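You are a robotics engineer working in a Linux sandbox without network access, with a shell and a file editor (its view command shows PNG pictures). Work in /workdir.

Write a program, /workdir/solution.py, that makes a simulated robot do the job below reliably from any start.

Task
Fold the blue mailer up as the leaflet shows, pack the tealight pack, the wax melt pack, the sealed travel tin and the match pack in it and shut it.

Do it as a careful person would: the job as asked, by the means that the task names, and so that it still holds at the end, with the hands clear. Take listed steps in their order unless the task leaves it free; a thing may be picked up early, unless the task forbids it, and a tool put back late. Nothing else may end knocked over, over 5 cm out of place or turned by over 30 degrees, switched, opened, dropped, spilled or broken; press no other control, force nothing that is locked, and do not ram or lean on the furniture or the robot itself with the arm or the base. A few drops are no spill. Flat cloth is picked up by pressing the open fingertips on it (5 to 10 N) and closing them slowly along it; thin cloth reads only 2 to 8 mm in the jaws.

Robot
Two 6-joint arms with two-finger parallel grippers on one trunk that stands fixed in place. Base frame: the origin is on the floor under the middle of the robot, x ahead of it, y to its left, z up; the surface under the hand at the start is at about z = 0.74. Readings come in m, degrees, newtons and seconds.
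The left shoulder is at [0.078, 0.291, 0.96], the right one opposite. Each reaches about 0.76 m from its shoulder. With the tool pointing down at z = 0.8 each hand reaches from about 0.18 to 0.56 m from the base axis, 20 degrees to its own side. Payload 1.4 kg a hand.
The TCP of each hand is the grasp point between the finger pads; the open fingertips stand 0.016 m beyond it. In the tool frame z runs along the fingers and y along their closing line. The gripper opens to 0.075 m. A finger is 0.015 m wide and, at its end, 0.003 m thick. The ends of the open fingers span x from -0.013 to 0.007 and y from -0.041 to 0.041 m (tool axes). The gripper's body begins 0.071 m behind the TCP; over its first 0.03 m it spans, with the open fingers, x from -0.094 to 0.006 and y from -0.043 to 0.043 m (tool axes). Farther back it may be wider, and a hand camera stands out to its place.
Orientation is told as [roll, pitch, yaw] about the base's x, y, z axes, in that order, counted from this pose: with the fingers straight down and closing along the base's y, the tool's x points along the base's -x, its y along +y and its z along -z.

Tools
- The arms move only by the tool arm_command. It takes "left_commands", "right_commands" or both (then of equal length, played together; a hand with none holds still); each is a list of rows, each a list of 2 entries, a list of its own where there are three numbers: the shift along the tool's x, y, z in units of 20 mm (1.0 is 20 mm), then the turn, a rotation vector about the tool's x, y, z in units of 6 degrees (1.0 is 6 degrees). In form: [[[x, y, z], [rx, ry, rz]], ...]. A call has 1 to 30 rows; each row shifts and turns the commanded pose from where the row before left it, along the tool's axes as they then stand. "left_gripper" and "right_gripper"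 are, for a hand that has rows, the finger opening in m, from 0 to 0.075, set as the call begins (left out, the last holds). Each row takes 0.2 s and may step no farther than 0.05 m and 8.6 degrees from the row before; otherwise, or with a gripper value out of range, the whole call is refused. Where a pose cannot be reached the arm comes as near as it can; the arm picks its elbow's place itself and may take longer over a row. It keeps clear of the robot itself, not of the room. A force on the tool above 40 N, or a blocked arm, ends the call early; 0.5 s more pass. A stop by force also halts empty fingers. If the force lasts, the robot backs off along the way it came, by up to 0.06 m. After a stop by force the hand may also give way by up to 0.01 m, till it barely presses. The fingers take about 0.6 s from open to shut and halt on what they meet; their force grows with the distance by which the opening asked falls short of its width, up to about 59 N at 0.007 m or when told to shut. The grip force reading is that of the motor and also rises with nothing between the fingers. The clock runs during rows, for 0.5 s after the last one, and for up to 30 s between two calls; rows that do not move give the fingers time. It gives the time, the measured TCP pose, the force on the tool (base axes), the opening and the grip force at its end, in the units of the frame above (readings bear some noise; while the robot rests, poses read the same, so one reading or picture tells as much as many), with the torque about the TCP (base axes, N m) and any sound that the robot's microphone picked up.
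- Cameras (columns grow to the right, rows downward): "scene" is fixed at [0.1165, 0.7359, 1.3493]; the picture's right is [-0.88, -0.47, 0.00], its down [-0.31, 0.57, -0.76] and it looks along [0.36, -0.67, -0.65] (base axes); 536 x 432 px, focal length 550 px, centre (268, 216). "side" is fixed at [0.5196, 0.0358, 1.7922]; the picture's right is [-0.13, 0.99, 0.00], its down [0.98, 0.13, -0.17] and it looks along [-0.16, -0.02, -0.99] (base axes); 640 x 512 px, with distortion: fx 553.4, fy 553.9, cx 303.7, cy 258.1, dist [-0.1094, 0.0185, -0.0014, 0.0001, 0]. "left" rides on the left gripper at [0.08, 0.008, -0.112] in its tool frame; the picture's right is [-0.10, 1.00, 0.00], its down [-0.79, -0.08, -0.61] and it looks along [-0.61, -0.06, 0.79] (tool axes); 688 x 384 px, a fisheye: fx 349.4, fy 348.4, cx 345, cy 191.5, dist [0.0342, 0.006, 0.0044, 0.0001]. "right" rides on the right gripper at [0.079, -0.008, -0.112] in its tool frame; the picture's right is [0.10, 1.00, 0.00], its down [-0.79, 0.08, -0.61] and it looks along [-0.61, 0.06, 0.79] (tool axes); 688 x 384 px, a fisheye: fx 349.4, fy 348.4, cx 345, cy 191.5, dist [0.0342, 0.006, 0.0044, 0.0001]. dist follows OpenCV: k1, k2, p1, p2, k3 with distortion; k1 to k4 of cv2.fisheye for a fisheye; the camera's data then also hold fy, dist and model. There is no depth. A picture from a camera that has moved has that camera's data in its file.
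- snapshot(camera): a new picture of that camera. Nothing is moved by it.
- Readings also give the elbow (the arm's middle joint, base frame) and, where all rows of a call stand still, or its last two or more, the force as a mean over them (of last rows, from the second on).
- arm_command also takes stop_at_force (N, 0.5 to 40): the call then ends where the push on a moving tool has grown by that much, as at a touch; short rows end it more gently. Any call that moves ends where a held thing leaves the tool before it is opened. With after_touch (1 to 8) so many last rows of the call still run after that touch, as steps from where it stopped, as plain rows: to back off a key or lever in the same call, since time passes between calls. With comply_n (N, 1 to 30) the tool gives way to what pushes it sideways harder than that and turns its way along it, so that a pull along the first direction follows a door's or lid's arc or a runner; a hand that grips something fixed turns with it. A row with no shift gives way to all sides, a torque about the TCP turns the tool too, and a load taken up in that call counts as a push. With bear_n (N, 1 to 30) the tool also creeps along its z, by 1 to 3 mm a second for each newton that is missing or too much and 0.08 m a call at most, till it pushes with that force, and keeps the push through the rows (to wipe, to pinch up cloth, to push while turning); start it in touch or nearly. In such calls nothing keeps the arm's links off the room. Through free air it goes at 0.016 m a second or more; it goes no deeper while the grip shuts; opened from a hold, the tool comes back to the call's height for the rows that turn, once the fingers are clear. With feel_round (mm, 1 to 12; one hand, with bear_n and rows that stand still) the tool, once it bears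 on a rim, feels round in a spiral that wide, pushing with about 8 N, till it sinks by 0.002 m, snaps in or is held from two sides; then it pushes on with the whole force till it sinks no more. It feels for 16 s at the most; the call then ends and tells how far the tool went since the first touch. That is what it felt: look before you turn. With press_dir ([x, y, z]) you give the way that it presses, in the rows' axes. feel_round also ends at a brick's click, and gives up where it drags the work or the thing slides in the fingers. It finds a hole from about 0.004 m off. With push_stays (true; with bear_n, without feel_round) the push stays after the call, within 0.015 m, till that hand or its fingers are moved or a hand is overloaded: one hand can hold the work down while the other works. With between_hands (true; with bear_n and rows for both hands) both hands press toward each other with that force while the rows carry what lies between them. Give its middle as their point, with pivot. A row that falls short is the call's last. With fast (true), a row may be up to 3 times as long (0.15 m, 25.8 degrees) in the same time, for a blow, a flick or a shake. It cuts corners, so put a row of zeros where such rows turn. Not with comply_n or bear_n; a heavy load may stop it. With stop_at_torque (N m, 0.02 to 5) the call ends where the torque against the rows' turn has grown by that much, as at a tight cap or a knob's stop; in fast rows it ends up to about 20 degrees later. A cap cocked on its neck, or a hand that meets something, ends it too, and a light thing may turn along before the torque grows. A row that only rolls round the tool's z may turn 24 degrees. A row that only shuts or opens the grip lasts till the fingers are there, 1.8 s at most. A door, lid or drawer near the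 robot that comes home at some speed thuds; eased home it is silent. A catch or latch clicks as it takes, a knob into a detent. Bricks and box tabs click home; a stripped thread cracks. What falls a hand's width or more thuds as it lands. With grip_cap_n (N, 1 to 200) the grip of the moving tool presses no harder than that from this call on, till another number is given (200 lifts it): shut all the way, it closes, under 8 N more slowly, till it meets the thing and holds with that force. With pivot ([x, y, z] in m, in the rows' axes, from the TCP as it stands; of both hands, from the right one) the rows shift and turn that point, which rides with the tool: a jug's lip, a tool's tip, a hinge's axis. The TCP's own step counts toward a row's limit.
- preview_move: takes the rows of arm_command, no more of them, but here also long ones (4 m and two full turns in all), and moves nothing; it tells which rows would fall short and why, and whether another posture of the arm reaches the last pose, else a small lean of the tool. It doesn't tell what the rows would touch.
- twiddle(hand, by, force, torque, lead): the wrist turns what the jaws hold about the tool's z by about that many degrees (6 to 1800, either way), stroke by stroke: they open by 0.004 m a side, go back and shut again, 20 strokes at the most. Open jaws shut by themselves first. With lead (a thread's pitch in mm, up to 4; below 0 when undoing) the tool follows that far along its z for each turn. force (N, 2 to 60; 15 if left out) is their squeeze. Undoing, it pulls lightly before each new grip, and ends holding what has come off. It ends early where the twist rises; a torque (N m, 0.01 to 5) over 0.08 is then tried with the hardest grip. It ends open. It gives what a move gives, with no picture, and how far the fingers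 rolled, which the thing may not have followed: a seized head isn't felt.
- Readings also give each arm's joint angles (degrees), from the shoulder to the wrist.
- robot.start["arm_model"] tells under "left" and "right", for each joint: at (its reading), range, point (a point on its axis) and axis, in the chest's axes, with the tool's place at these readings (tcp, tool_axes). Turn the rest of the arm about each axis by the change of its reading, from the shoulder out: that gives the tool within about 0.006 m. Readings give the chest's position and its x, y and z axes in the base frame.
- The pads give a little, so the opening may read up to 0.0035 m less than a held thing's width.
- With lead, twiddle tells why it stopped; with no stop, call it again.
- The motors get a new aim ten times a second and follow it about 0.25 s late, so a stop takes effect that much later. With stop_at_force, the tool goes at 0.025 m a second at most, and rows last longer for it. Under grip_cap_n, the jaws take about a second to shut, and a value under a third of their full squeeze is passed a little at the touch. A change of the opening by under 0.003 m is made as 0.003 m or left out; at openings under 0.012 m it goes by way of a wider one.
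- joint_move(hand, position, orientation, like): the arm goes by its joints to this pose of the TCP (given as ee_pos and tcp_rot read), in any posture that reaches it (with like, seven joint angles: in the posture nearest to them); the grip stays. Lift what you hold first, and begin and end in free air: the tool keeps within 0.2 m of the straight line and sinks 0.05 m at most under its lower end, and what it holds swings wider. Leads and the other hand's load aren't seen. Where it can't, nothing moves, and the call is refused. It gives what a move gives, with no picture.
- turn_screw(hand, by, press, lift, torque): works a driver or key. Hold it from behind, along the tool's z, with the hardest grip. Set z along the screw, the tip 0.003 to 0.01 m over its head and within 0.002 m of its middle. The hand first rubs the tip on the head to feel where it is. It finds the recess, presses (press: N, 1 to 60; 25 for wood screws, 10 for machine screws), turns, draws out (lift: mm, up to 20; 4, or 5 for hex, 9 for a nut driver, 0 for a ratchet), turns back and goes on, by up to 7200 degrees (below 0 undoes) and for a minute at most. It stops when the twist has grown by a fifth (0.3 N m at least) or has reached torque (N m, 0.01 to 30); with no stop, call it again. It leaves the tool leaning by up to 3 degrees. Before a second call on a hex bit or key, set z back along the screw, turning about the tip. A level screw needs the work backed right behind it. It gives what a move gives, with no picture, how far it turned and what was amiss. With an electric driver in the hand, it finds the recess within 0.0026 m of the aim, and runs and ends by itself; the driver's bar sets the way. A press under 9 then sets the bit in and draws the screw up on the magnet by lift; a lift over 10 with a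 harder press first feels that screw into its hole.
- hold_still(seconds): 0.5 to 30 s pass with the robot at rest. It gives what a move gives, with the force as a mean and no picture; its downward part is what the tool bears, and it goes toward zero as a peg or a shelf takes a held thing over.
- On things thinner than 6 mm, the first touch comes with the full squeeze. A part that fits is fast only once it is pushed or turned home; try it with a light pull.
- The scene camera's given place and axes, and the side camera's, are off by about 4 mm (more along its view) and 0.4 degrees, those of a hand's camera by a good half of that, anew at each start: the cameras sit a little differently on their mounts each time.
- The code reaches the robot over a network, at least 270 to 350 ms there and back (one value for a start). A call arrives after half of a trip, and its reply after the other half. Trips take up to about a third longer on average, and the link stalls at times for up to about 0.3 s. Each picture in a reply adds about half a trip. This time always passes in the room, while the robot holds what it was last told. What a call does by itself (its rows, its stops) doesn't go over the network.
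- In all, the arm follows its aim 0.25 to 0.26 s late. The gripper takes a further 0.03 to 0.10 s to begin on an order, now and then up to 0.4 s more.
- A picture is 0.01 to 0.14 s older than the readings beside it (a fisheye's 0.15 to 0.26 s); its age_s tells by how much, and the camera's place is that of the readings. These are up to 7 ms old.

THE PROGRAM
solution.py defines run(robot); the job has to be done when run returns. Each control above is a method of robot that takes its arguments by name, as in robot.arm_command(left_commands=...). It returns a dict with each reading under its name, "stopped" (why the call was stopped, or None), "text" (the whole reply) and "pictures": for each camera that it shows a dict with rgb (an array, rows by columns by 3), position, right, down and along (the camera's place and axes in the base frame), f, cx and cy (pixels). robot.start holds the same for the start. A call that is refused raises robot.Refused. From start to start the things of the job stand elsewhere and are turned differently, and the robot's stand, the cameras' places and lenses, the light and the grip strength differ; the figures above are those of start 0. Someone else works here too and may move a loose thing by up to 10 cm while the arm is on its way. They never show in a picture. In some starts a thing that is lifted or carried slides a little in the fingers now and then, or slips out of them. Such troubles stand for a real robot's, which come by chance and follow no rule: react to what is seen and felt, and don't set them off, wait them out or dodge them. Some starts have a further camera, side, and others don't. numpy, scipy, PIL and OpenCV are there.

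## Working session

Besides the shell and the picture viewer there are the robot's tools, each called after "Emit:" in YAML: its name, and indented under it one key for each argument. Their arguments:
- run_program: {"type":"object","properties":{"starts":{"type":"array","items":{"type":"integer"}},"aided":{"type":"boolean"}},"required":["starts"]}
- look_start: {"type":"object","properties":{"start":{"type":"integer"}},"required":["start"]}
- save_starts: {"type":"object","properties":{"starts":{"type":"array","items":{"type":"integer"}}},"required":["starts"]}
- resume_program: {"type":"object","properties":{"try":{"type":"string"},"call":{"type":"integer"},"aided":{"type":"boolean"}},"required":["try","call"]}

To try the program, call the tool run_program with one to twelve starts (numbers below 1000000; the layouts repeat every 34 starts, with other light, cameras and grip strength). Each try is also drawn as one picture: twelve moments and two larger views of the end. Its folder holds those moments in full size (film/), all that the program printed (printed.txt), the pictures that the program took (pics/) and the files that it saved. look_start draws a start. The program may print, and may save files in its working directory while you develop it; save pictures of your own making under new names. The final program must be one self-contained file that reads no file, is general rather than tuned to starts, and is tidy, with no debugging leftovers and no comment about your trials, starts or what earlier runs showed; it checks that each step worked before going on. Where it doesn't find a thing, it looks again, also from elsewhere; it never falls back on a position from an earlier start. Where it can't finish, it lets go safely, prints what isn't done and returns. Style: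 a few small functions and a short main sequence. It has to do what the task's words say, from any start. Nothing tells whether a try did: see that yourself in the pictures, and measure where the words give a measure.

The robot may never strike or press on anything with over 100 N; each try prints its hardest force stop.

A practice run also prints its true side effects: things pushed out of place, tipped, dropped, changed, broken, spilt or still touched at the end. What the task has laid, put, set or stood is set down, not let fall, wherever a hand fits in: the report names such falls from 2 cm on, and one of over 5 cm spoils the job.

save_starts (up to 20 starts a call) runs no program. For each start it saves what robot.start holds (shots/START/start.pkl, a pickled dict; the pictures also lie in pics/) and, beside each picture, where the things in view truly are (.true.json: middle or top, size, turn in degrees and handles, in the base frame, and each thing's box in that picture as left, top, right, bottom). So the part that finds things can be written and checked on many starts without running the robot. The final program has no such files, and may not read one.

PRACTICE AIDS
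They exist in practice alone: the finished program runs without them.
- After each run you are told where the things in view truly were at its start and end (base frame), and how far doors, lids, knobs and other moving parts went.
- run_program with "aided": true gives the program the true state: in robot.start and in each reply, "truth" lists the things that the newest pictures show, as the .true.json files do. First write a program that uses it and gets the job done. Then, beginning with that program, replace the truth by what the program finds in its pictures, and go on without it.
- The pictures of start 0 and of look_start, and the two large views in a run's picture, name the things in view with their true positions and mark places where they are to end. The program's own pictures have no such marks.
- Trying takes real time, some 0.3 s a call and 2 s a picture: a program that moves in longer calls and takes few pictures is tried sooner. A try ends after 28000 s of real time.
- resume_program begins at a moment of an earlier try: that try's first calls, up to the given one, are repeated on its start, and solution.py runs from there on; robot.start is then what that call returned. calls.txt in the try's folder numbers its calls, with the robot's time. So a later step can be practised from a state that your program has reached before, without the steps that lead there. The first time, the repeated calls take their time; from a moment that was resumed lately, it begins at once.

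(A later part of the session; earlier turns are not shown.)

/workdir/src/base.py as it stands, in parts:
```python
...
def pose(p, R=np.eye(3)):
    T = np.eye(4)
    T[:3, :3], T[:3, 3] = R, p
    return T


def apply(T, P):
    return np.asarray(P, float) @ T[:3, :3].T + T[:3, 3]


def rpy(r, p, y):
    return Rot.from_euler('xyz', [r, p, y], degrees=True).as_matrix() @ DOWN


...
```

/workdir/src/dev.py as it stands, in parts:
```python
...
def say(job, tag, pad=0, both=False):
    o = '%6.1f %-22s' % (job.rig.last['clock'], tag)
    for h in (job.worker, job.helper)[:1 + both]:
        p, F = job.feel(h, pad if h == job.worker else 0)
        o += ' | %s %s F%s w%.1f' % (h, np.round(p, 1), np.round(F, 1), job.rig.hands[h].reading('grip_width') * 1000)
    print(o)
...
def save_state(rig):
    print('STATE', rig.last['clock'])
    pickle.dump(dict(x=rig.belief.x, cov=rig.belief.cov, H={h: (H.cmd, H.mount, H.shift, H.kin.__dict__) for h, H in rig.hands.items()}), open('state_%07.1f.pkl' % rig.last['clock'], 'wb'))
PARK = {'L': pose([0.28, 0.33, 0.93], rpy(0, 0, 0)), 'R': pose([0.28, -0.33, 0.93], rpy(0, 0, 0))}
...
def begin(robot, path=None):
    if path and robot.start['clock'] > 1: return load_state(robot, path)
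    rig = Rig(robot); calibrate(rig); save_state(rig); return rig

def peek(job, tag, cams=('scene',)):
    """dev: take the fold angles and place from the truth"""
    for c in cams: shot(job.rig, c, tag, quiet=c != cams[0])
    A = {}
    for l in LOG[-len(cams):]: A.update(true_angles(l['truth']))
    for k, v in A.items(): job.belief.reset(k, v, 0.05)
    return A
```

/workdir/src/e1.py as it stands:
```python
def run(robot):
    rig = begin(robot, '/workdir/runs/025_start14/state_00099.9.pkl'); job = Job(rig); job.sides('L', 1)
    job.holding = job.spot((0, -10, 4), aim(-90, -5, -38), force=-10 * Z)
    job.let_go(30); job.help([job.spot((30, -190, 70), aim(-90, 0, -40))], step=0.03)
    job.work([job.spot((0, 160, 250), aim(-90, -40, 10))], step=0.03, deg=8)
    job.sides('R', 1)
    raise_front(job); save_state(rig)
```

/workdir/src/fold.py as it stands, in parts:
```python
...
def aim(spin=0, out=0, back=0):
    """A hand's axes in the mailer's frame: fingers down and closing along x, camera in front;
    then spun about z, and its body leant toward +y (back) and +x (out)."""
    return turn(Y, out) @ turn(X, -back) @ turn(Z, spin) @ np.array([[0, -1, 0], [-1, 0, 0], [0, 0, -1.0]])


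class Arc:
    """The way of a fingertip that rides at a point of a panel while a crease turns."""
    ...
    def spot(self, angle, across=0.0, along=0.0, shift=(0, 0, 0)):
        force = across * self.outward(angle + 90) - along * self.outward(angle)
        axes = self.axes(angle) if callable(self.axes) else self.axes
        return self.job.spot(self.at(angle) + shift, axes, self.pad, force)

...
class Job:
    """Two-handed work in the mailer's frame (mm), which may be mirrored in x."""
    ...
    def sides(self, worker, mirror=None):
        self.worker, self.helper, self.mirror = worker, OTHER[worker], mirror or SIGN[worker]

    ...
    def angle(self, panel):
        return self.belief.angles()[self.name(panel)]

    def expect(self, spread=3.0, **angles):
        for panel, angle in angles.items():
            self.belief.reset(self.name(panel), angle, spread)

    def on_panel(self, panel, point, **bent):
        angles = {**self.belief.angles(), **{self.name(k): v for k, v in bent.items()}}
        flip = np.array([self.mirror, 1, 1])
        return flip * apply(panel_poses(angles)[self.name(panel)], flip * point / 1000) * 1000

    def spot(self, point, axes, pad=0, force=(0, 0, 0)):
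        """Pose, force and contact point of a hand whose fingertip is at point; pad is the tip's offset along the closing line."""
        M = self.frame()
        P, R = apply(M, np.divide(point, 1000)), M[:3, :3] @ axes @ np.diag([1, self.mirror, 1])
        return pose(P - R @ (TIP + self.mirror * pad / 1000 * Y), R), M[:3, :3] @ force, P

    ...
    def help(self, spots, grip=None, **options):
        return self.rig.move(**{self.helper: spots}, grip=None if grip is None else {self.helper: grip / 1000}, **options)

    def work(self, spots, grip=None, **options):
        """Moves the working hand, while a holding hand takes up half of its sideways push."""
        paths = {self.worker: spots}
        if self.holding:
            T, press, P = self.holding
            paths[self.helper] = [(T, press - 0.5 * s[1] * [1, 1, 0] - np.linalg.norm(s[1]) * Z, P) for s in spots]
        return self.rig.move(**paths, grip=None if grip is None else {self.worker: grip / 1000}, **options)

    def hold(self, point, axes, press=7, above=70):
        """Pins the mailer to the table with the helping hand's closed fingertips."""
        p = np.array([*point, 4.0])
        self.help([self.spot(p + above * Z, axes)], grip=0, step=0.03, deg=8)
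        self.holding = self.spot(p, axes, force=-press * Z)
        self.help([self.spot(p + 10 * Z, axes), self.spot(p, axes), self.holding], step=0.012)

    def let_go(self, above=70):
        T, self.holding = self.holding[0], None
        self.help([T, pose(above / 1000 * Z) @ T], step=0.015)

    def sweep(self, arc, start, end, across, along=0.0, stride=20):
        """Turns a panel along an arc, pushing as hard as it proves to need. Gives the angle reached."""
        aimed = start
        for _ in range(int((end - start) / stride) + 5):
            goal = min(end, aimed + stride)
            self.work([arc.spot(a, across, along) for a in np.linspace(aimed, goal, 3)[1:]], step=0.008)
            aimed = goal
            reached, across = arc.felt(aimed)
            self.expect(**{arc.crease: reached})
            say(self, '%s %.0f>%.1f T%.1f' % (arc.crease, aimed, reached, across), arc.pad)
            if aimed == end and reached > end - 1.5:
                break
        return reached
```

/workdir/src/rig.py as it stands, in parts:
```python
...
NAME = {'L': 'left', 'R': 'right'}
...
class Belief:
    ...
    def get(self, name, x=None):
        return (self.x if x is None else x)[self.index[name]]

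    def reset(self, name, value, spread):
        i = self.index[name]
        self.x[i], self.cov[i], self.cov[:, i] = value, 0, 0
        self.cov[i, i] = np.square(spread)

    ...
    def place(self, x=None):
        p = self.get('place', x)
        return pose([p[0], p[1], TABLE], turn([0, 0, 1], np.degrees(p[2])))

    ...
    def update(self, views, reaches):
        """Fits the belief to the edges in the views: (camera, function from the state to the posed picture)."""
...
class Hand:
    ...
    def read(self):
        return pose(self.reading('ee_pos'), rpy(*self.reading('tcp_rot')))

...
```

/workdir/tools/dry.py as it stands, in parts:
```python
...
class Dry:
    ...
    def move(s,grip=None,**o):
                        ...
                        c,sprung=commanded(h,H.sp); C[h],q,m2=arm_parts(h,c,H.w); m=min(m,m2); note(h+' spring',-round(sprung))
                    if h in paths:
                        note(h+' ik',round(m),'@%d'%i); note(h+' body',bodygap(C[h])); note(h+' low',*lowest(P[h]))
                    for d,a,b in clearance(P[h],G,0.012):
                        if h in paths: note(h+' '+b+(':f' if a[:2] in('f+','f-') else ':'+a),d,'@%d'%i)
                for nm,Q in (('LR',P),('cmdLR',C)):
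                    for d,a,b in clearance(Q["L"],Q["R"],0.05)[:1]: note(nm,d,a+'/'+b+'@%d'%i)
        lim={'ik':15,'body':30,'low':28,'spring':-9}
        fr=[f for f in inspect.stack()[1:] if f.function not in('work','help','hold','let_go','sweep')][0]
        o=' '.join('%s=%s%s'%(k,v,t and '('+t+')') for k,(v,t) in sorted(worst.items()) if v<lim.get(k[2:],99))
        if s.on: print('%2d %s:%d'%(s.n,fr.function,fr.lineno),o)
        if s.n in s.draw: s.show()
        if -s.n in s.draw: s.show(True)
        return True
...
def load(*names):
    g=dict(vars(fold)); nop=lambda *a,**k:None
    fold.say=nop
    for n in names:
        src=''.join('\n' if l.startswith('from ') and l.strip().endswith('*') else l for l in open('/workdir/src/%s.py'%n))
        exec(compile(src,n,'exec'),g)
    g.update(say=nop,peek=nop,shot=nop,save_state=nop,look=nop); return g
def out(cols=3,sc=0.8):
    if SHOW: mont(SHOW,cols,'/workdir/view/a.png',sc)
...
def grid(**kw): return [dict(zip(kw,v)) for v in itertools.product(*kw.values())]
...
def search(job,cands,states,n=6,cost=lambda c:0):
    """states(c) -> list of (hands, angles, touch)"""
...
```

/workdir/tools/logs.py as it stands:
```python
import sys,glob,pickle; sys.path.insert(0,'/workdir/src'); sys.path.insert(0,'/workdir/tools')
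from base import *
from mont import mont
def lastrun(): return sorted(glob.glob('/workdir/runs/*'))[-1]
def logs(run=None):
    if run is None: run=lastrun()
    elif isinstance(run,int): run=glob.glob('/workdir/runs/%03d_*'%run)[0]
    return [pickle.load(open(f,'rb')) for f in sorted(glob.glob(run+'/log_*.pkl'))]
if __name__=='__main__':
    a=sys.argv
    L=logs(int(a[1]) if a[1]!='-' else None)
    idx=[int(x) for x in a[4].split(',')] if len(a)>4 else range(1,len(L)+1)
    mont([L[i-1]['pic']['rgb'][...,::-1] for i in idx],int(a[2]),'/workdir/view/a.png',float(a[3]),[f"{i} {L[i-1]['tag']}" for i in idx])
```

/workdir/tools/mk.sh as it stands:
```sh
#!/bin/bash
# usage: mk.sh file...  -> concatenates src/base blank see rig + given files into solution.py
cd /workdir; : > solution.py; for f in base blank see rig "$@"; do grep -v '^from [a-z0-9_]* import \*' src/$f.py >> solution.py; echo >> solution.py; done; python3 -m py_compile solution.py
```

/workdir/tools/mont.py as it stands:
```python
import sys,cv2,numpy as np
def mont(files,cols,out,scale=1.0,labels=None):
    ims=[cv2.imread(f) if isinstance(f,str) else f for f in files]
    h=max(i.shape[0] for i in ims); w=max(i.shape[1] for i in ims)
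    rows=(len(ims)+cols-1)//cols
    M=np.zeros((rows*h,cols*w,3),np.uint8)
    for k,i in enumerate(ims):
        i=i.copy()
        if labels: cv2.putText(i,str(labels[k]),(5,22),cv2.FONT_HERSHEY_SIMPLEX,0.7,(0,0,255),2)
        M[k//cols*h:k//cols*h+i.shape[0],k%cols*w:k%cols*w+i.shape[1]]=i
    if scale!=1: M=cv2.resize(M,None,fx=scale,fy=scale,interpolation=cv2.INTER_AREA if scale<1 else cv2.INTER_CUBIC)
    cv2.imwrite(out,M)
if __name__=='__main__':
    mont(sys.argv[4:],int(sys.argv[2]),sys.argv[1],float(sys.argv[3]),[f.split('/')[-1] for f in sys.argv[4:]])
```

```bash
cd /workdir
tail -2 runs/030_start14/calls.txt; ls runs/030_start14/*.pkl | tail -2
cat > /tmp/s.py <<'EOF'
import sys; sys.path.insert(0,'/workdir/tools')
from dry import *
rig=Dry(0.42,0,-90,back=86,lid=-5,front=88); job=Job(rig); job.sides('R',1)
H=(job.spot((-50,-58,25),aim(-90,-30,0)),2.5)
def st(ear,sg,angs):
    def f(c):
        arc=Arc(job,ear,(132,sg*72,-5),aim(c['s'],c['o'],c['b']))
        return [({'L':H,'R':(arc.spot(a),0)},{ear:a},{'R':(ear,'base','outer')}) for a in angs]
    return f
for ear,sg in (('fear',-1),('bear',1)):
    for angs in ((-15,0,30),(60,90),(120,145)):
        print(ear,angs)
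        search(job,grid(s=(0,45,90),o=(25,35,45),b=(-30,-15,0,15)),st(ear,sg,angs),n=4)
EOF
time python3 /tmp/s.py
```

```text
82 145.9 s arm_command
83 146.2 s snapshot
runs/030_start14/log_008.pkl
runs/030_start14/state_00145.9.pkl
fear (-15, 0, 30)
  40 {s: 0, o: 25, b: -15} {ik: 39, body: 50, low: 69, card: 20, _c: f-1/topR}
  40 {s: 0, o: 35, b: -15} {ik: 36, body: 50, low: 55, card: 20, _c: f-1/topR}
  38 {s: 0, o: 35, b: 0} {ik: 54, body: 81, low: 59, card: 19, _c: f-1/topR}
  38 {s: 45, o: 25, b: -15} {ik: 38, body: 76, low: 77, card: 19, _c: f-1/topR}
fear (60, 90)
  40 {s: 0, o: 35, b: -15} {ik: 49, low: 57, card: 20, _c: rail/wingR}
  40 {s: 90, o: 25, b: 0} {ik: 54, low: 87, card: 23, _c: f+1/front}
  40 {s: 90, o: 35, b: 0} {ik: 51, low: 65}
  38 {s: 0, o: 25, b: -15} {ik: 52, low: 71, card: 19, _c: rail/wingR}
fear (120, 145)
  19 {s: 90, o: 25, b: 0} {ik: 59, low: 87, card: 10, _c: f+1/front, LR: 24, _lr: rail/rail}
  18 {s: 0, o: 25, b: -15} {ik: 56, low: 70, card: 9, _c: f-1/front, body: 96}
  18 {s: 0, o: 35, b: -15} {ik: 51, low: 56, card: 9, _c: f+1/front, body: 96}
  18 {s: 0, o: 45, b: -15} {ik: 48, low: 41, card: 9, _c: f+1/front, body: 96}
bear (-15, 0, 30)
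  36 {s: 0, o: 45, b: 0} {ik: 43, low: 42, card: 18, _c: f-1/topR}
  34 {s: 0, o: 45, b: -15} {ik: 47, low: 39, card: 17, _c: f-1/topR}
  30 {s: 0, o: 35, b: -30} {ik: 50, low: 46, card: 15, _c: rail/wingR}
  29 {s: 0, o: 45, b: -30} {ik: 48, low: 32, card: 17, _c: f-1/topR}
bear (60, 90)
  40 {s: 90, o: 25, b: -15} {ik: 59, low: 79, card: 22, _c: rail/wingR}
  40 {s: 90, o: 35, b: -15} {ik: 53, low: 62, card: 23, _c: rail/wingR}
  34 {s: 0, o: 35, b: -30} {ik: 45, low: 49, card: 17, _c: rail/wingR}
  32 {s: 45, o: 35, b: -30} {ik: 45, low: 38, card: 16, _c: rail/wingR}
bear (120, 145)
  30 {s: 90, o: 35, b: -15} {ik: 56, low: 62, card: 15, _c: rail/wingR, LR: 38, _lr: rail/rail}
  30 {s: 90, o: 45, b: -15} {ik: 51, low: 34, card: 15, _c: rail/wingR}
  18 {s: 90, o: 25, b: -15} {ik: 59, low: 79, LR: 23, _lr: f+1/rail, card: 16, _c: rail/wingR}
  12 {s: 90, o: 25, b: -30} {ik: 49, low: 61, card: 6, _c: rail/fearR, LR: 19, _lr: f+1/rail}
real	0m7.843s
user	0m7.431s
sys	0m0.205s
```

```bash
cd /workdir; python3 - <<'EOF'
s=open('src/fold.py').read()
s=s.replace('''    def let_go(self, above=70):
        T, self.holding = self.holding[0], None
        self.help([T, pose(above / 1000 * Z) @ T], step=0.015)
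''','''    def pinch(self, point, axes, above=60):
        """Takes an upright wall from above with the helping hand."""
        self.help([self.spot(np.add(point, above * Z), axes)], grip=40, step=0.03, deg=8)
        self.holding = self.spot(point, axes)
        self.help([self.holding], step=0.015)
        self.help([self.holding], grip=0, wait=3)

    def bear(self, press, lift=0):
        """Presses the pinched mailer down, or lifts it."""
        T, _, P = self.holding
        self.holding = T, -press * Z, P
        self.help([pose(lift / 1000 * Z) @ T, (pose(lift / 1000 * Z) @ T, -press * Z, P)], step=0.012)

    def let_go(self, above=70, grip=None):
        T, self.holding = self.holding[0], None
        if grip:
            self.help([T], grip=grip, wait=2)
        self.help([T, pose(above / 1000 * Z) @ T], step=0.015)
''')
open('src/fold.py','w').write(s)
s=open('src/steps.py').read()
s+='''

GRASP = (-50, -58, 25), aim(-90, -30, 0)


def carry(job, place):
    """Drags the pinched mailer to a new place (x, y, yaw)."""
    start, (T, _, P) = job.belief.get('place').copy(), job.holding
    back, way = np.linalg.inv(job.belief.place()), []
    for s in np.linspace(0, 1, 13):
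        job.belief.reset('place', start + s * (place - start), (0.003, 0.003, 0.03))
        move = job.belief.place() @ back
        way.append(pose(0.008 * Z) @ move @ T)
    job.holding = move @ T, np.zeros(3), apply(move, P)
    job.help(way + [job.holding], step=0.015)


def fold_ear(job, ear):
    if ear == 'fear':
        arc = Arc(job, ear, (132, -72, -5), aim(90, 32, 0))
    else:
        arc = Arc(job, ear, (136, 74, -5), lambda a: aim(90, np.interp(a, (20, 90), (48, 38)), np.interp(a, (20, 90), (0, -15))))
    start = job.angle(ear) - 25
    job.work([arc.spot(start, shift=(45, 0, 50)), arc.spot(start)], grip=0, step=0.03, deg=8)
    peek(job, 'ready')
    job.sweep(arc, start, 145, 2, stride=60)
    peek(job, 'pushed', ('scene', NAME[job.worker]))
    job.work([arc.spot(a) for a in (120, 90, 60)] + [arc.spot(60, shift=(45, 0, 50))], step=0.02)
    job.expect(**{ear: 82})
    peek(job, 'rest')
'''
open('src/steps.py','w').write(s)
open('src/e1.py','w').write('''def run(robot):
    rig = begin(robot, '/workdir/runs/030_start14/state_00145.9.pkl'); job = Job(rig); job.sides('R', 1)
    job.holding = job.spot((-45, 22, 4), aim(-90, -25, -10), force=-10 * Z)
    stage(job)
    save_state(rig)

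def stage(job):
    job.belief.reset('place', [0.435, -0.074, np.radians(2)], 0.001)
    job.rig.move(R=PARK['R'], step=0.04)
    job.let_go(90)
    job.pinch(*GRASP)
    say(job, 'pinched', 0, True)
    peek(job, 'pinched')
    carry(job, np.array([0.42, 0, -np.pi / 2]))
    job.bear(10)
    peek(job, 'turned'); save_state(job.rig)
    fold_ear(job, 'fear')
    fold_ear(job, 'bear')
''')
EOF
cat > /tmp/d.py <<'EOF'
import sys; sys.path.insert(0,'/workdir/tools')
from dry import *
g=load('steps','e1'); rig=Dry(0.435,-0.074,2,back=72,lid=-5,bearL=-12,bearR=-12,front=81); job=Job(rig); job.sides('R',1); rig.draw={5,13,19}
g.update(PARK={'L': pose([0.28, 0.33, 0.93], rpy(0, 0, 0)), 'R': pose([0.28, -0.33, 0.93], rpy(0, 0, 0))},say=lambda *a:0)
rig.on=False; job.hold((-45, 22), aim(-90, -25, -10)); job.work([job.spot((45,-140,70),aim(-90,0,-45))]); rig.on=True; rig.n=0
g['stage'](job); out()
EOF
sed -i "s/not in('work','help','hold','let_go','sweep')/not in('work','help','hold','let_go','sweep','pinch','bear')/" tools/dry.py; python3 /tmp/d.py
```

```text
 1 stage:9 
 2 stage:10 L base:f=0(@0)
 3 stage:11 LR=45(j6/f+1@0) cmdLR=45(j6/f+1@0)
 4 stage:11 L front:f=9(@0) LR=45(j6/f+1@0) cmdLR=45(j6/f+1@0)
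 5 stage:11 L front:f=0(@0)
 6 carry:89 L fearR:f=0(@2) L front:f=0(@3) LR=48(j6/f+1@0) cmdLR=48(j6/f+1@0)
 7 stage:15 L front:f=0(@0)
 8 fold_ear:98 L front:f=0(@0) R fearR:f=5(@1)
 9 fold_ear:100 L front:f=0(@0) R fearR:f=0(@0) R outerR:f=8(@0)
10 fold_ear:100 L front:f=0(@0) R fearR:f=0(@0)
11 fold_ear:100 L front:f=0(@0) LR=36(rail/rail@1) R fearR:f=0(@0)
12 fold_ear:102 L front:f=0(@0)
13 fold_ear:98 L front:f=0(@0) R bearR:f=1(@1) R low=19(cam) R wingR:f=0(@1) R wingR:rail=0(@1)
14 fold_ear:100 L front:f=0(@0) R bearR:f=0(@0) R low=25(cam) R outerR:f=12(@1) R wingR:f=5(@0) R wingR:rail=4(@0)
15 fold_ear:100 L front:f=0(@0) R bearR:f=9(@0)
16 fold_ear:100 L front:f=0(@0) LR=38(rail/rail@1) R bearR:f=0(@0)
17 fold_ear:100 L front:f=0(@0) LR=37(rail/rail@0) R bearR:f=0(@0)
18 fold_ear:102 L front:f=0(@0) R fearR:f=12(@0)
```

```bash
cd /workdir; cat > /tmp/s.py <<'EOF'
import sys; sys.path.insert(0,'/workdir/tools')
from dry import *
rig=Dry(0.42,0,-90,back=80,lid=-5,front=88,fearR=82); job=Job(rig); job.sides('R',1)
H=(job.spot((-50,-58,25),aim(-90,-30,0)),2.5)
def st(angs):
    def f(c):
        arc=Arc(job,'bear',(134,74,-5),aim(c['s'],c['o'],c['b']))
        return [({'L':H,'R':(arc.spot(a),0)},{'bear':a,'back':b},{'R':('bear','base','outer','top')}) for a in angs for b in(72,92)]
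    return f
for angs in ((-35,0),(30,),(60,),(90,),(120,145)):
    print(angs)
    search(job,grid(s=(0,30,60,90),o=(35,43),b=(-40,-30,-20,-10,0)),st(angs),n=6)
EOF
time python3 /tmp/s.py
```

```text
(-35, 0)
  37 {s: 0, o: 43, b: -10} {ik: 47, low: 41, card: 19, _c: rail/wingR}
  34 {s: 0, o: 43, b: 0} {ik: 42, low: 43, card: 17, _c: rail/wingR}
  32 {s: 0, o: 43, b: -20} {ik: 51, low: 38, card: 16, _c: rail/wingR}
  30 {s: 0, o: 43, b: -30} {ik: 55, low: 33, card: 16, _c: rail/wingR}
  22 {s: 0, o: 43, b: -40} {ik: 45, low: 24, card: 17, _c: rail/wingR}
  10 {s: 0, o: 35, b: -40} {ik: 46, low: 29, card: 5, _c: rail/wingR}
(30,)
  40 {s: 0, o: 35, b: -30} {ik: 50, low: 52, card: 24, _c: rail/wingR}
  40 {s: 0, o: 43, b: -20} {ik: 51, low: 46}
  40 {s: 0, o: 43, b: -10} {ik: 47, low: 50}
  40 {s: 0, o: 43, b: 0} {ik: 45, low: 51}
  38 {s: 0, o: 35, b: -20} {ik: 59, low: 58, card: 19, _c: rail/wingR}
  38 {s: 90, o: 35, b: -30} {ik: 43, low: 53, card: 19, _c: rail/wingR}
(60,)
  40 {s: 0, o: 43, b: -20} {ik: 52, low: 49, card: 23, _c: rail/wingR}
  40 {s: 0, o: 43, b: -30} {ik: 44, low: 44}
  39 {s: 90, o: 43, b: -20} {ik: 46, low: 43, card: 20, _c: rail/wingR}
  38 {s: 90, o: 35, b: -30} {ik: 40, low: 57, card: 19, _c: f+1/fearR}
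  38 {s: 90, o: 35, b: -20} {ik: 49, low: 65, card: 19, _c: rail/wingR}
  37 {s: 0, o: 35, b: -40} {ik: 37, low: 41, card: 24, _c: f+1/fearR}
(90,)
  22 {s: 90, o: 35, b: -10} {ik: 59, low: 72, card: 11, _c: rail/wingR}
  22 {s: 90, o: 43, b: -10} {ik: 52, low: 50, card: 11, _c: rail/wingR}
  20 {s: 90, o: 35, b: -20} {ik: 49, low: 67, card: 10, _c: f+1/fearR}
  20 {s: 90, o: 43, b: -20} {ik: 45, low: 45, card: 10, _c: f+1/fearR}
  18 {s: 60, o: 43, b: -30} {ik: 40, low: 28, card: 9, _c: f+1/fearR}
  16 {s: 0, o: 43, b: -30} {ik: 43, low: 45, card: 8, _c: f+1/fearR}
(120, 145)
  8 {s: 90, o: 35, b: -20} {ik: 52, low: 64, card: 4, _c: f+1/fearR, LR: 33, _lr: rail/rail}
  4 {s: 90, o: 43, b: -20} {ik: 48, low: 42, card: 2, _c: f+1/fearR, LR: 46, _lr: rail/rail}
  0 {s: 0, o: 35, b: -40} {ik: 39, low: 40, card: 0, _c: f-1/fearR}
  0 {s: 0, o: 35, b: -30} {ik: 47, low: 54, card: 0, _c: rail/wingR}
  0 {s: 0, o: 35, b: -20} {ik: 58, low: 60, card: 0, _c: f+1/wingR}
  0 {s: 0, o: 35, b: -10} {ik: 59, low: 64, card: 0, _c: rail/wingR}
real	0m9.140s
user	0m8.817s
sys	0m0.080s
```

```bash
cd /workdir; python3 - <<'EOF'
s=open('src/steps.py').read()
s=s.replace("arc = Arc(job, ear, (136, 74, -5), lambda a: aim(90, np.interp(a, (20, 90), (48, 38)), np.interp(a, (20, 90), (0, -15))))",
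"arc = Arc(job, ear, (134, 74, -5), lambda a: aim(*(np.interp(a, (10, 60, 100), v) for v in ((0, 30, 90), (43, 40, 36), (-10, -30, -20)))))")
open('src/steps.py','w').write(s)
s=open('src/e1.py').read()
s=s.replace("    fold_ear(job, 'fear')\n    fold_ear(job, 'bear')\n","    fold_ear(job, 'bear')\n    fold_ear(job, 'fear')\n")
open('src/e1.py','w').write(s)
s=open('src/fold.py').read()
s=s.replace("np.linspace(aimed, goal, 3)[1:]","np.linspace(aimed, goal, 2 + int(abs(goal - aimed) / 15))[1:]")
open('src/fold.py','w').write(s)
EOF
sed -i 's/rig.draw={5,13,19}/rig.draw={5,9,12}/' /tmp/d.py; python3 /tmp/d.py | tail -11
```

```text
 8 fold_ear:98 L front:f=0(@0) R bearR:f=0(@1)
 9 fold_ear:100 L front:f=0(@0) R bearR:f=0(@0) R outerR:f=9(@2)
10 fold_ear:100 L front:f=0(@0) R bearR:f=0(@0)
11 fold_ear:100 L front:f=0(@0) LR=34(rail/rail@4) R bearR:f=0(@0)
12 fold_ear:100 L front:f=0(@0) LR=33(rail/rail@0) R bearR:f=0(@0)
13 fold_ear:102 L front:f=0(@0) LR=47(rail/rail@0)
14 fold_ear:98 L front:f=0(@0) R fearR:f=5(@1)
15 fold_ear:100 L front:f=0(@0) R fearR:f=0(@0) R outerR:f=8(@2)
16 fold_ear:100 L front:f=0(@0) R fearR:f=0(@0) R outerR:f=12(@0)
17 fold_ear:100 L front:f=0(@0) LR=36(rail/rail@3) R fearR:f=0(@0)
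18 fold_ear:102 L front:f=0(@0)
```

View /workdir/view/a.png

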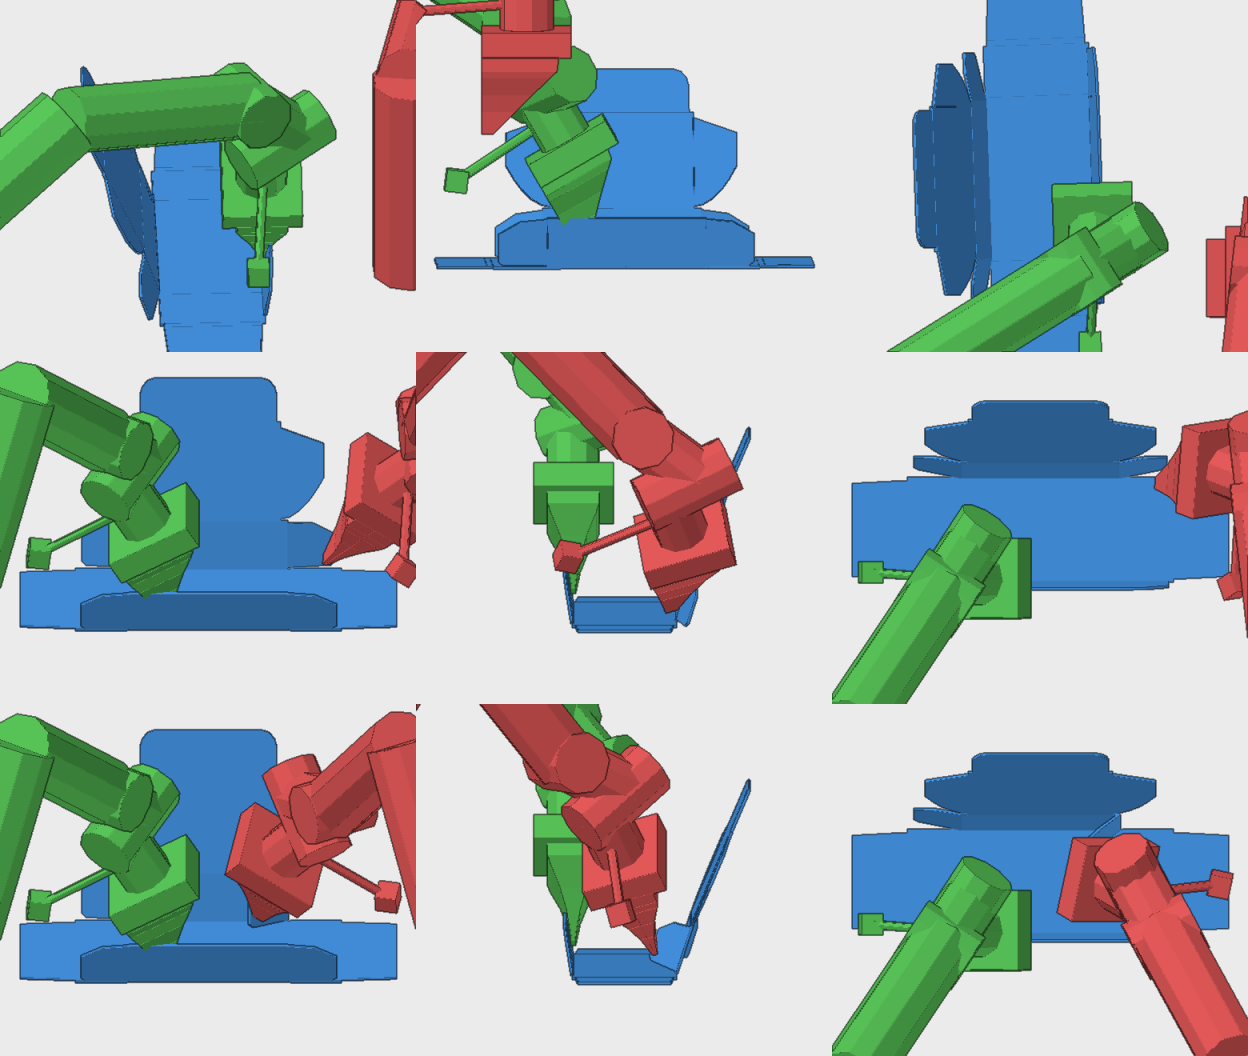

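```bash
cd /workdir; python3 - <<'EOF'
s=open('src/steps.py').read()
s=s.replace("(-10, -30, -20)))))","(-10, -30, -20)))), back=86)")
s=s.replace("start = job.angle(ear) - 25","start = -50 if ear == 'bear' else -25")
open('src/steps.py','w').write(s)
s=open('src/e1.py').read()
s=s.replace("    job.pinch(*GRASP)\n","    job.pinch(*GRASP); job.expect(front=89)\n")
open('src/e1.py','w').write(s)
EOF
python3 /tmp/d.py | tail -12 | head -4; tools/mk.sh dev fold steps e1
```

```text
 7 stage:15 L front:f=0(@0)
 8 fold_ear:98 L front:f=0(@0) R bearR:f=2(@1) R wingR:rail=9(@1)
 9 fold_ear:100 L front:f=0(@0) R bearR:f=0(@0) R outerR:f=11(@3)
10 fold_ear:100 L front:f=0(@0) R bearR:f=0(@0) R outerR:f=11(@0)
```

Emit:
resume_program:
  try: "030_start14"
  call: 83
  aided: true

```text
start 14: the program ran to its end; ended at 203 s after 28 calls; force stops 0; side effects: sampler box front is still touched; picture: runs/031_start14/film.png
truly, at the start (base frame, m): blue mailer middle [0.435, -0.082, 0.741], turned 2.0 degrees; tealight pack middle [0.445, 0.307, 0.749], turned 145.0 degrees; blue mailer inside top [0.435, -0.078, 0.743], turned 2.0 degrees; wax melt pack middle [0.692, 0.286, 0.749], turned -147.0 degrees; sealed travel tin middle [0.583, -0.344, 0.75], turned 106.0 degrees; match pack middle [0.487, -0.296, 0.748], turned 131.0 degrees; blue votive cup middle [0.39, -0.51, 0.766], turned -90.0 degrees; green votive cup middle [0.39, -0.61, 0.766], turned -90.0 degrees; white votive cup middle [0.49, -0.51, 0.766], turned -90.0 degrees; red votive cup middle [0.49, -0.61, 0.766], turned -90.0 degrees; blue mailer left lid wing middle [0.325, 0.09, 0.741], turned to 0.0 degrees (shut 90.0, open 0.0); blue mailer left back ear middle [0.316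, 0.001, 0.741], turned to 0.0 degrees (shut 90.0, open 0.0); blue mailer lid middle [0.429, 0.093, 0.741], turned to -0.0 degrees (shut 90.0, open 0.0); blue mailer left inner wall middle [0.249, -0.089, 0.741], turned to -0.0 degrees (shut 90.0, open 0.0); blue mailer left wall top middle [0.281, -0.088, 0.741], turned to -0.0 degrees (shut 90.0, open 0.0); blue mailer tuck flap middle [0.426, 0.175, 0.741], turned to -0.0 degrees (shut 90.0, open 0.0)
truly, at the end (base frame, m): blue mailer middle [0.429, 0.002, 0.742], turned -90.0 degrees; tealight pack middle [0.445, 0.307, 0.749], turned 145.0 degrees; blue mailer inside top [0.433, 0.002, 0.743], turned -90.0 degrees; wax melt pack middle [0.692, 0.286, 0.749], turned -147.0 degrees; sealed travel tin middle [0.583, -0.344, 0.75], turned 106.0 degrees; match pack middle [0.56, -0.277, 0.748], turned 130.0 degrees; blue mailer front wall middle [0.369, 0.002, 0.77], turned to 89.6 degrees (shut 90.0, open 0.0); blue mailer left front ear middle [0.368, 0.118, 0.769], turned to -1.2 degrees (shut 90.0, open 0.0); blue mailer right wall top middle [0.43, -0.153, 0.742], turned to -0.0 degrees (shut 90.0, open 0.0); blue mailer right inner wall middle [0.43, -0.185, 0.743], turned to -0.0 degrees (shut 90.0, open 0.0); blue mailer right front ear middle [0.396, -0.09, 0.769], turned to 84.8 degrees (shut 90.0, open 0.0); blue mailer right outer wall middle [0.429, -0.12, 0.742], turned to 0.7 degrees (shut 90.0, open 0.0); blue mailer left outer wall middle [0.428, 0.125, 0.742], turned to 0.0 degrees (shut 90.0, open 0.0); blue mailer right back ear middle [0.471, -0.092, 0.775], turned to 80.7 degrees (shut 90.0, open 0.0); blue mailer left wall top middle [0.428, 0.157, 0.742], turned to -0.0 degrees (shut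 90.0, open 0.0); blue mailer back wall middle [0.495, 0.003, 0.77], turned to 74.4 degrees (shut 90.0, open 0.0)
truly, parts that move: blue mailer left lid wing turns from 90 (shut) to 0 (open) degrees: 0 at the start, 0 to 0 on the way, 0 at the end; blue mailer left back ear turns from 90 (shut) to 0 (open) degrees: 0 at the start, -16.3 to 0 on the way, -11.8 at the end; blue mailer lid turns from 90 (shut) to 0 (open) degrees: -0 at the start, -5.5 to -0 on the way, -5.5 at the end; blue mailer left inner wall turns from 90 (shut) to 0 (open) degrees: -0 at the start, -0 to -0 on the way, -0 at the end; blue mailer left wall top turns from 90 (shut) to 0 (open) degrees: -0 at the start, -0 to -0 on the way, -0 at the end; blue mailer tuck flap turns from 90 (shut) to 0 (open) degrees: -0 at the start, -0 to 1.4 on the way, 1.3 at the end; blue mailer front wall turns from 90 (shut) to 0 (open) degrees: 0.1 at the start, 0 to 139.2 on the way, 89.6 at the end; blue mailer back wall turns from 90 (shut) to 0 (open) degrees: 85.9 at the start, 71.8 to 85.9 on the way, 74.4 at the end
 156.8 pinched                | R [-163.1 -252.1  174.3] F[-0.  -0.2  0.2] w0.0 | L [-48.5 -60.1  30.1] F[ 0.7 -0.5 -1.4] w2.3
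  #1 pinched M[435 -76 742] y2.0 t0 front=90 back=72 bearL=-12 lid=-6
  #2 turned M[429   2 741] y-90.0 t0 front=89 back=72 bearL=-12 lid=-6
STATE 165.2
  #3 ready M[429   2 741] y-90.0 t0 bearR=-10 front=89 back=72
 172.8 bear 10>21.7 T0.5      | R [133.9  49.   10.3] F[ 0.3 -0.6  0.9] w0.0
 175.8 bear 70>63.4 T0.7      | R [114.6  24.6  18.9] F[-0.3 -0.7  0.1] w0.0
 179.4 bear 130>129.3 T2.2    | R [67.5 23.1 21.1] F[-1.5  1.5 -1.9] w0.0
 181.0 bear 145>160.8 T1.5    | R [51.5 41.  28.7] F[-0.8  1.2 -1. ] w0.0
  #4 pushed M[428   2 741] y-90.0 t0 bearR=151 front=90 back=75 lid=-6
  #6 rest M[428   2 742] y-90.0 t0 front=89 bearR=81
  #7 ready M[428   2 742] y-90.0 t0 front=89 bearR=81 back=74
 193.5 fear 35>43.2 T1.7      | R [124.5 -35.3  19.1] F[-0.9  1.5 -1.5] w0.0
 196.3 fear 95>97.2 T1.5      | R [ 90.9 -15.9  17.8] F[-1.5  0.8 -1.5] w0.0
 198.7 fear 145>148.8 T0.5    | R [ 58.  -32.6  16.3] F[-0.8 -0.  -1.3] w0.0
  #8 pushed M[429   2 742] y-90.0 t0 fearR=158 front=90 bearR=81 back=74
  #10 rest M[429   2 742] y-90.0 t0 front=90 fearR=85 bearR=81 back=74
STATE 202.4
```

```bash
cd /workdir
tail -1 runs/031_start14/calls.txt
cat >> src/steps.py <<'EOF'


def fold_side(job):
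    def rod(outer, roll, x, lean, pad=0, force=(0, 0, 0), y=-15):
        point = job.on_panel('inner', (x, y, -2), outer=outer, top=roll, inner=roll)
        return job.spot(point, aim(0, lean, np.interp(lean, (0, 45), (-28, 0))), pad, force)
    job.work([job.spot((265, -20, 50), aim(0, 45, 0))], grip=0, step=0.03, deg=8)
    job.bear(0, 40)
    peek(job, 'lifted')
    job.work([job.spot((x, -20, 3), aim(0, 45, 0)) for x in (240, 200)], step=0.02)
    job.bear(14)
    peek(job, 'lowered')
    job.work([rod(a, r, 200, lean, force=f) for a, r, lean, f in ((20, 4, 45, (-1, 0, 2)), (40, 7, 45, (-1.5, 0, 1.5)), (60, 10, 42, (-2, 0, 1)), (80, 14, 35, (-2, 0, 0)), (90, 25, 22, (-2, 0, -1)))], step=0.015)
    say(job, 'up', 0, True); peek(job, 'up')
    job.work([rod(90, 35, 200, 10, 28, (-2, 0, -2)), rod(90, 47, 200, 0, 28, (0, 0, -3))], grip=56, step=0.01)
    say(job, 'over', 28, True); peek(job, 'over', ('scene', NAME[job.worker]))
    for width, height in ((54, 45), (44, 33), (30, 30), (18, 30)):
        job.work([job.spot((97 - width / 2, -15, height), aim(0, 0, -28), force=-3 * Z)], grip=width, step=0.008, wait=1)
        say(job, 'w%d' % width, width / 2, True); peek(job, 'w%d' % width, ('scene', NAME[job.worker]))
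    job.work([job.spot((90, -15, 30), aim(0, 0, -28))], grip=0, wait=4, grip_cap_n=30)
    print(job.rig.last['text'])
    say(job, 'shut', 0, True); peek(job, 'shut', ('scene', NAME[job.worker]))
    job.work([job.spot((90, -15, 30), aim(0, 0, -28))], grip=45, wait=2, grip_cap_n=200)
    job.work([job.spot((90, -30, 90), aim(0, 0, -28))])
    peek(job, 'rest', ('scene', NAME[job.worker]))
EOF
cat > src/e1.py <<'EOF'
def run(robot):
    rig = begin(robot, '/workdir/runs/031_start14/state_00202.4.pkl'); job = Job(rig); job.sides('R', 1)
    job.holding = job.spot(*GRASP, force=-10 * Z)
    job.belief.reset('place', [0.429, 0.002, -np.pi / 2], 0.001)
    fold_side(job)
    save_state(rig)
EOF
cat > /tmp/d.py <<'EOF'
import sys; sys.path.insert(0,'/workdir/tools')
from dry import *
g=load('steps'); rig=Dry(0.429,0.002,-90,back=85,lid=-5,bearL=-12,bearR=81,fearR=85,front=89); job=Job(rig); job.sides('R',1); rig.draw={3,6,8}
g.update(say=lambda *a:0)
rig.on=False; job.pinch(*g['GRASP']); job.work([job.spot((160,-20,70),aim(90,32,0))]); rig.on=True; rig.n=0
g['fold_side'](job); out()
EOF
python3 /tmp/d.py
```

```text
111 202.7 s snapshot
 1 fold_side:111 L front:f=0(@0)
 2 fold_side:112 L front:f=0(@0)
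 3 fold_side:114 L front:f=0(@0) R innerR:f=0(@1)
 4 fold_side:115 L front:f=0(@0)
 5 fold_side:117 L front:f=0(@0)
 6 fold_side:119 L front:f=0(@0) LR=28(rail/f+1@1)
 7 fold_side:122 L front:f=0(@0) LR=25(rail/f+1@0) R fearR:f=2(@0)
 8 fold_side:122 L front:f=0(@0) LR=37(rail/f+1@0) R fearR:f=1(@0)
 9 fold_side:122 L front:f=0(@0) LR=46(j6/j6@0) R fearR:f=1(@0)
10 fold_side:122 L front:f=0(@0) R fearR:f=1(@0)
11 fold_side:124 L front:f=0(@0) R fearR:f=0(@0)

12 fold_side:127 L front:f=0(@0)
13 fold_side:128 L front:f=0(@0) LR=49(rail/f+1@0)
```

```bash
cd /workdir; tools/mk.sh dev fold steps e1
```

```text
(no output)
```

Emit:
resume_program:
  try: "031_start14"
  call: 111
  aided: true

```text
start 14: the program ran to its end; ended at 238 s after 30 calls; force stops 0; side effects: sampler box front is still touched; picture: runs/032_start14/film.png
truly, at the start (base frame, m): blue mailer middle [0.435, -0.082, 0.741], turned 2.0 degrees; tealight pack middle [0.445, 0.307, 0.749], turned 145.0 degrees; blue mailer inside top [0.435, -0.078, 0.743], turned 2.0 degrees; wax melt pack middle [0.692, 0.286, 0.749], turned -147.0 degrees; sealed travel tin middle [0.583, -0.344, 0.75], turned 106.0 degrees; match pack middle [0.487, -0.296, 0.748], turned 131.0 degrees; blue votive cup middle [0.39, -0.51, 0.766], turned -90.0 degrees; green votive cup middle [0.39, -0.61, 0.766], turned -90.0 degrees; white votive cup middle [0.49, -0.51, 0.766], turned -90.0 degrees; red votive cup middle [0.49, -0.61, 0.766], turned -90.0 degrees; blue mailer left lid wing middle [0.325, 0.09, 0.741], turned to 0.0 degrees (shut 90.0, open 0.0); blue mailer left back ear middle [0.316, 0.001, 0.741], turned to 0.0 degrees (shut 90.0, open 0.0); blue mailer lid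 middle [0.429, 0.093, 0.741], turned to -0.0 degrees (shut 90.0, open 0.0); blue mailer left inner wall middle [0.249, -0.089, 0.741], turned to -0.0 degrees (shut 90.0, open 0.0); blue mailer left wall top middle [0.281, -0.088, 0.741], turned to -0.0 degrees (shut 90.0, open 0.0); blue mailer tuck flap middle [0.426, 0.175, 0.741], turned to -0.0 degrees (shut 90.0, open 0.0)
truly, at the end (base frame, m): blue mailer middle [0.43, 0.005, 0.742], turned -89.0 degrees; tealight pack middle [0.445, 0.307, 0.749], turned 145.0 degrees; blue mailer inside top [0.434, 0.005, 0.743], turned -89.0 degrees; wax melt pack middle [0.692, 0.286, 0.749], turned -147.0 degrees; sealed travel tin middle [0.583, -0.344, 0.75], turned 106.0 degrees; match pack middle [0.56, -0.277, 0.748], turned 130.0 degrees; blue mailer front wall middle [0.371, 0.004, 0.77], turned to 89.3 degrees (shut 90.0, open 0.0); blue mailer left front ear middle [0.369, 0.12, 0.769], turned to -1.2 degrees (shut 90.0, open 0.0); blue mailer right front ear middle [0.398, -0.088, 0.77], turned to 84.8 degrees (shut 90.0, open 0.0); blue mailer left outer wall middle [0.428, 0.128, 0.742], turned to 0.0 degrees (shut 90.0, open 0.0); blue mailer right back ear middle [0.473, -0.089, 0.775], turned to 80.6 degrees (shut 90.0, open 0.0); blue mailer right outer wall middle [0.432, -0.117, 0.742], turned to 0.0 degrees (shut 90.0, open 0.0); blue mailer right wall top middle [0.432, -0.15, 0.742], turned to 0.4 degrees (shut 90.0, open 0.0); blue mailer left wall top middle [0.428, 0.16, 0.742], turned to -0.0 degrees (shut 90.0, open 0.0); blue mailer right lid wing middle [0.527, -0.097, 0.852], turned to 0.0 degrees (shut 90.0, open 0.0); blue mailer back wall middle [0.497, 0.006, 0.77], turned to 74.5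 degrees (shut 90.0, open 0.0)
truly, parts that move: blue mailer left lid wing turns from 90 (shut) to 0 (open) degrees: 0 at the start, 0 to 0 on the way, 0 at the end; blue mailer left back ear turns from 90 (shut) to 0 (open) degrees: 0 at the start, -11.8 to 0 on the way, -11.8 at the end; blue mailer lid turns from 90 (shut) to 0 (open) degrees: -0 at the start, -5.5 to -0 on the way, -5.5 at the end; blue mailer left inner wall turns from 90 (shut) to 0 (open) degrees: -0 at the start, -0 to -0 on the way, -0 at the end; blue mailer left wall top turns from 90 (shut) to 0 (open) degrees: -0 at the start, -0 to -0 on the way, -0 at the end; blue mailer tuck flap turns from 90 (shut) to 0 (open) degrees: -0 at the start, -0 to 1.3 on the way, 1.3 at the end; blue mailer left outer wall turns from 90 (shut) to 0 (open) degrees: 0.1 at the start, 0 to 0.1 on the way, 0 at the end; blue mailer back wall turns from 90 (shut) to 0 (open) degrees: 71.8 at the start, 71.8 to 80.5 on the way, 74.5 at the end
 7 759] y-90.0 t15 front=75 back=74 fearR=85 bearL=-12
  #2 lowered M[430   5 742] y-89.0 t0 front=89 back=74 fearR=85 bearR=81
 218.1 up                     | R [ 53.9 -18.5  92.4] F[0.  0.5 0.7] w0.0 | L [-47.7 -63.5  28.6] F[  1.8   0.8 -18.3] w2.3
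  #3 up M[430   5 742] y-89.0 t0 front=90 fearR=85 bearR=81 lid=-6 back=74
 220.6 over                   | R [ 55.6 -24.7  54.1] F[-0.1  0.7 -0.8] w55.9 | L [-47.5 -64.8  28.4] F[  0.7   0.8 -19. ] w2.3
  #4 over M[430   5 742] y-89.0 t0 fearR=85 front=89 bearR=81
 223.1 w54                    | R [ 50.8 -23.1  36.9] F[-0.2  0.4 -1. ] w55.9 | L [-47.6 -64.9  28.4] F[  0.7   0.9 -19. ] w2.3
  #6 w54 M[430   5 742] y-89.0 t0 fearR=85 front=89 bearR=81 back=74
 225.4 w44                    | R [ 57.6 -23.9  26.1] F[-0.2  0.6 -1.5] w43.7 | L [-47.6 -64.9  28.4] F[  0.7   0.9 -19. ] w2.3
  #8 w44 M[430   5 742] y-89.0 t0 fearR=85 front=89 bearR=81 back=74
 227.5 w30                    | R [ 73.1 -25.1  21.7] F[-0.3  0.5 -1.1] w29.6 | L [-47.5 -64.9  28.4] F[  0.7   0.8 -19. ] w2.3
  #10 w30 M[430   5 742] y-89.0 t0 fearR=85 front=89 bearR=81 back=74
 229.7 w18                    | R [ 85.  -26.8  18.5] F[-0.1 -0.1  0.8] w17.9 | L [-47.5 -64.9  28.4] F[  0.7   0.8 -19. ] w2.3
  #12 w18 M[430   5 742] y-89.0 t0 fearR=85 front=89 bearR=81 back=74
clock: 232.9
left_ee_pos: [0.3671, 0.0501, 0.7819]
left_tcp_rot: [2.3, -30.6, -92.4]
left_wrist_force: [-0.1, 1.2, 13.9]
left_mean force: [-0.46, 1.5, 13.99]
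left_torque: [-0.25, -0.02, 0.0]
left_grip_width: 0.0023
left_finger_force: 30.9
left_joint angles: [33.9, 30.5, 0.0, 115.8, 14.5, 65.6, -53.7]
left_elbow: [0.1881, 0.214, 1.188]
right_ee_pos: [0.4053, -0.0723, 0.7875]
right_tcp_rot: [1.3, -30.6, 2.0]
right_wrist_force: [0.9, 1.9, -1.3]
right_mean force: [0.72, 2.12, -0.35]
right_torque: [-0.02, -0.03, -0.09]
right_grip_width: 0.0023
right_finger_force: 30.1
right_joint angles: [36.6, 30.1, 0.0, 115.9, 7.4, 105.7, 30.5]
right_elbow: [0.182, -0.2089, 1.1879]
left joints allow a turn about the tool's z of: [60.0, -180.0]
right joints allow a turn about the tool's z of: [90.0, -150.0]
chest position: [-0.0001, -0.0001, 0.9599]
chest axes: [[1.0, 0.0, 0.0002], [0.0, 1.0, 0.0], [-0.0002, 0.0, 1.0]]
 232.9 shut                   | R [ 90.8 -19.5  25.4] F[ 0.4 -0.2  1.8] w2.3 | L [-47.4 -64.7  28.5] F[  0.8   0.8 -16. ] w2.3
  #14 shut M[430   5 742] y-89.0 t0 fearR=89 front=89 bearR=81 back=74
  #16 rest M[430   5 742] y-89.0 t0 front=89 fearR=85 bearR=81 back=74
STATE 237.0
```

```bash
cd /workdir; head -3 runs/032_start14/printed.txt; python3 tools/logs.py - 3 1.0 1,2,3; grep -n . runs/032_start14/calls.txt | sed -n 112,122p
```

```text
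  #1 lifted M[422   7 759] y-90.0 t15 front=75 back=74 fearR=85 bearL=-12
  #2 lowered M[430   5 742] y-89.0 t0 front=89 back=74 fearR=85 bearR=81
 218.1 up                     | R [ 53.9 -18.5  92.4] F[0.  0.5 0.7] w0.0 | L [-47.7 -63.5  28.6] F[  1.8   0.8 -18.3] w2.3
112:112 206.1 s arm_command
113:113 208.6 s arm_command
114:114 208.9 s snapshot
115:115 211.0 s arm_command
116:116 213.2 s arm_command
117:117 213.5 s snapshot
118:118 218.1 s arm_command
119:119 218.4 s snapshot
120:120 220.6 s arm_command
121:121 220.9 s snapshot
122:122 221.3 s snapshot
```

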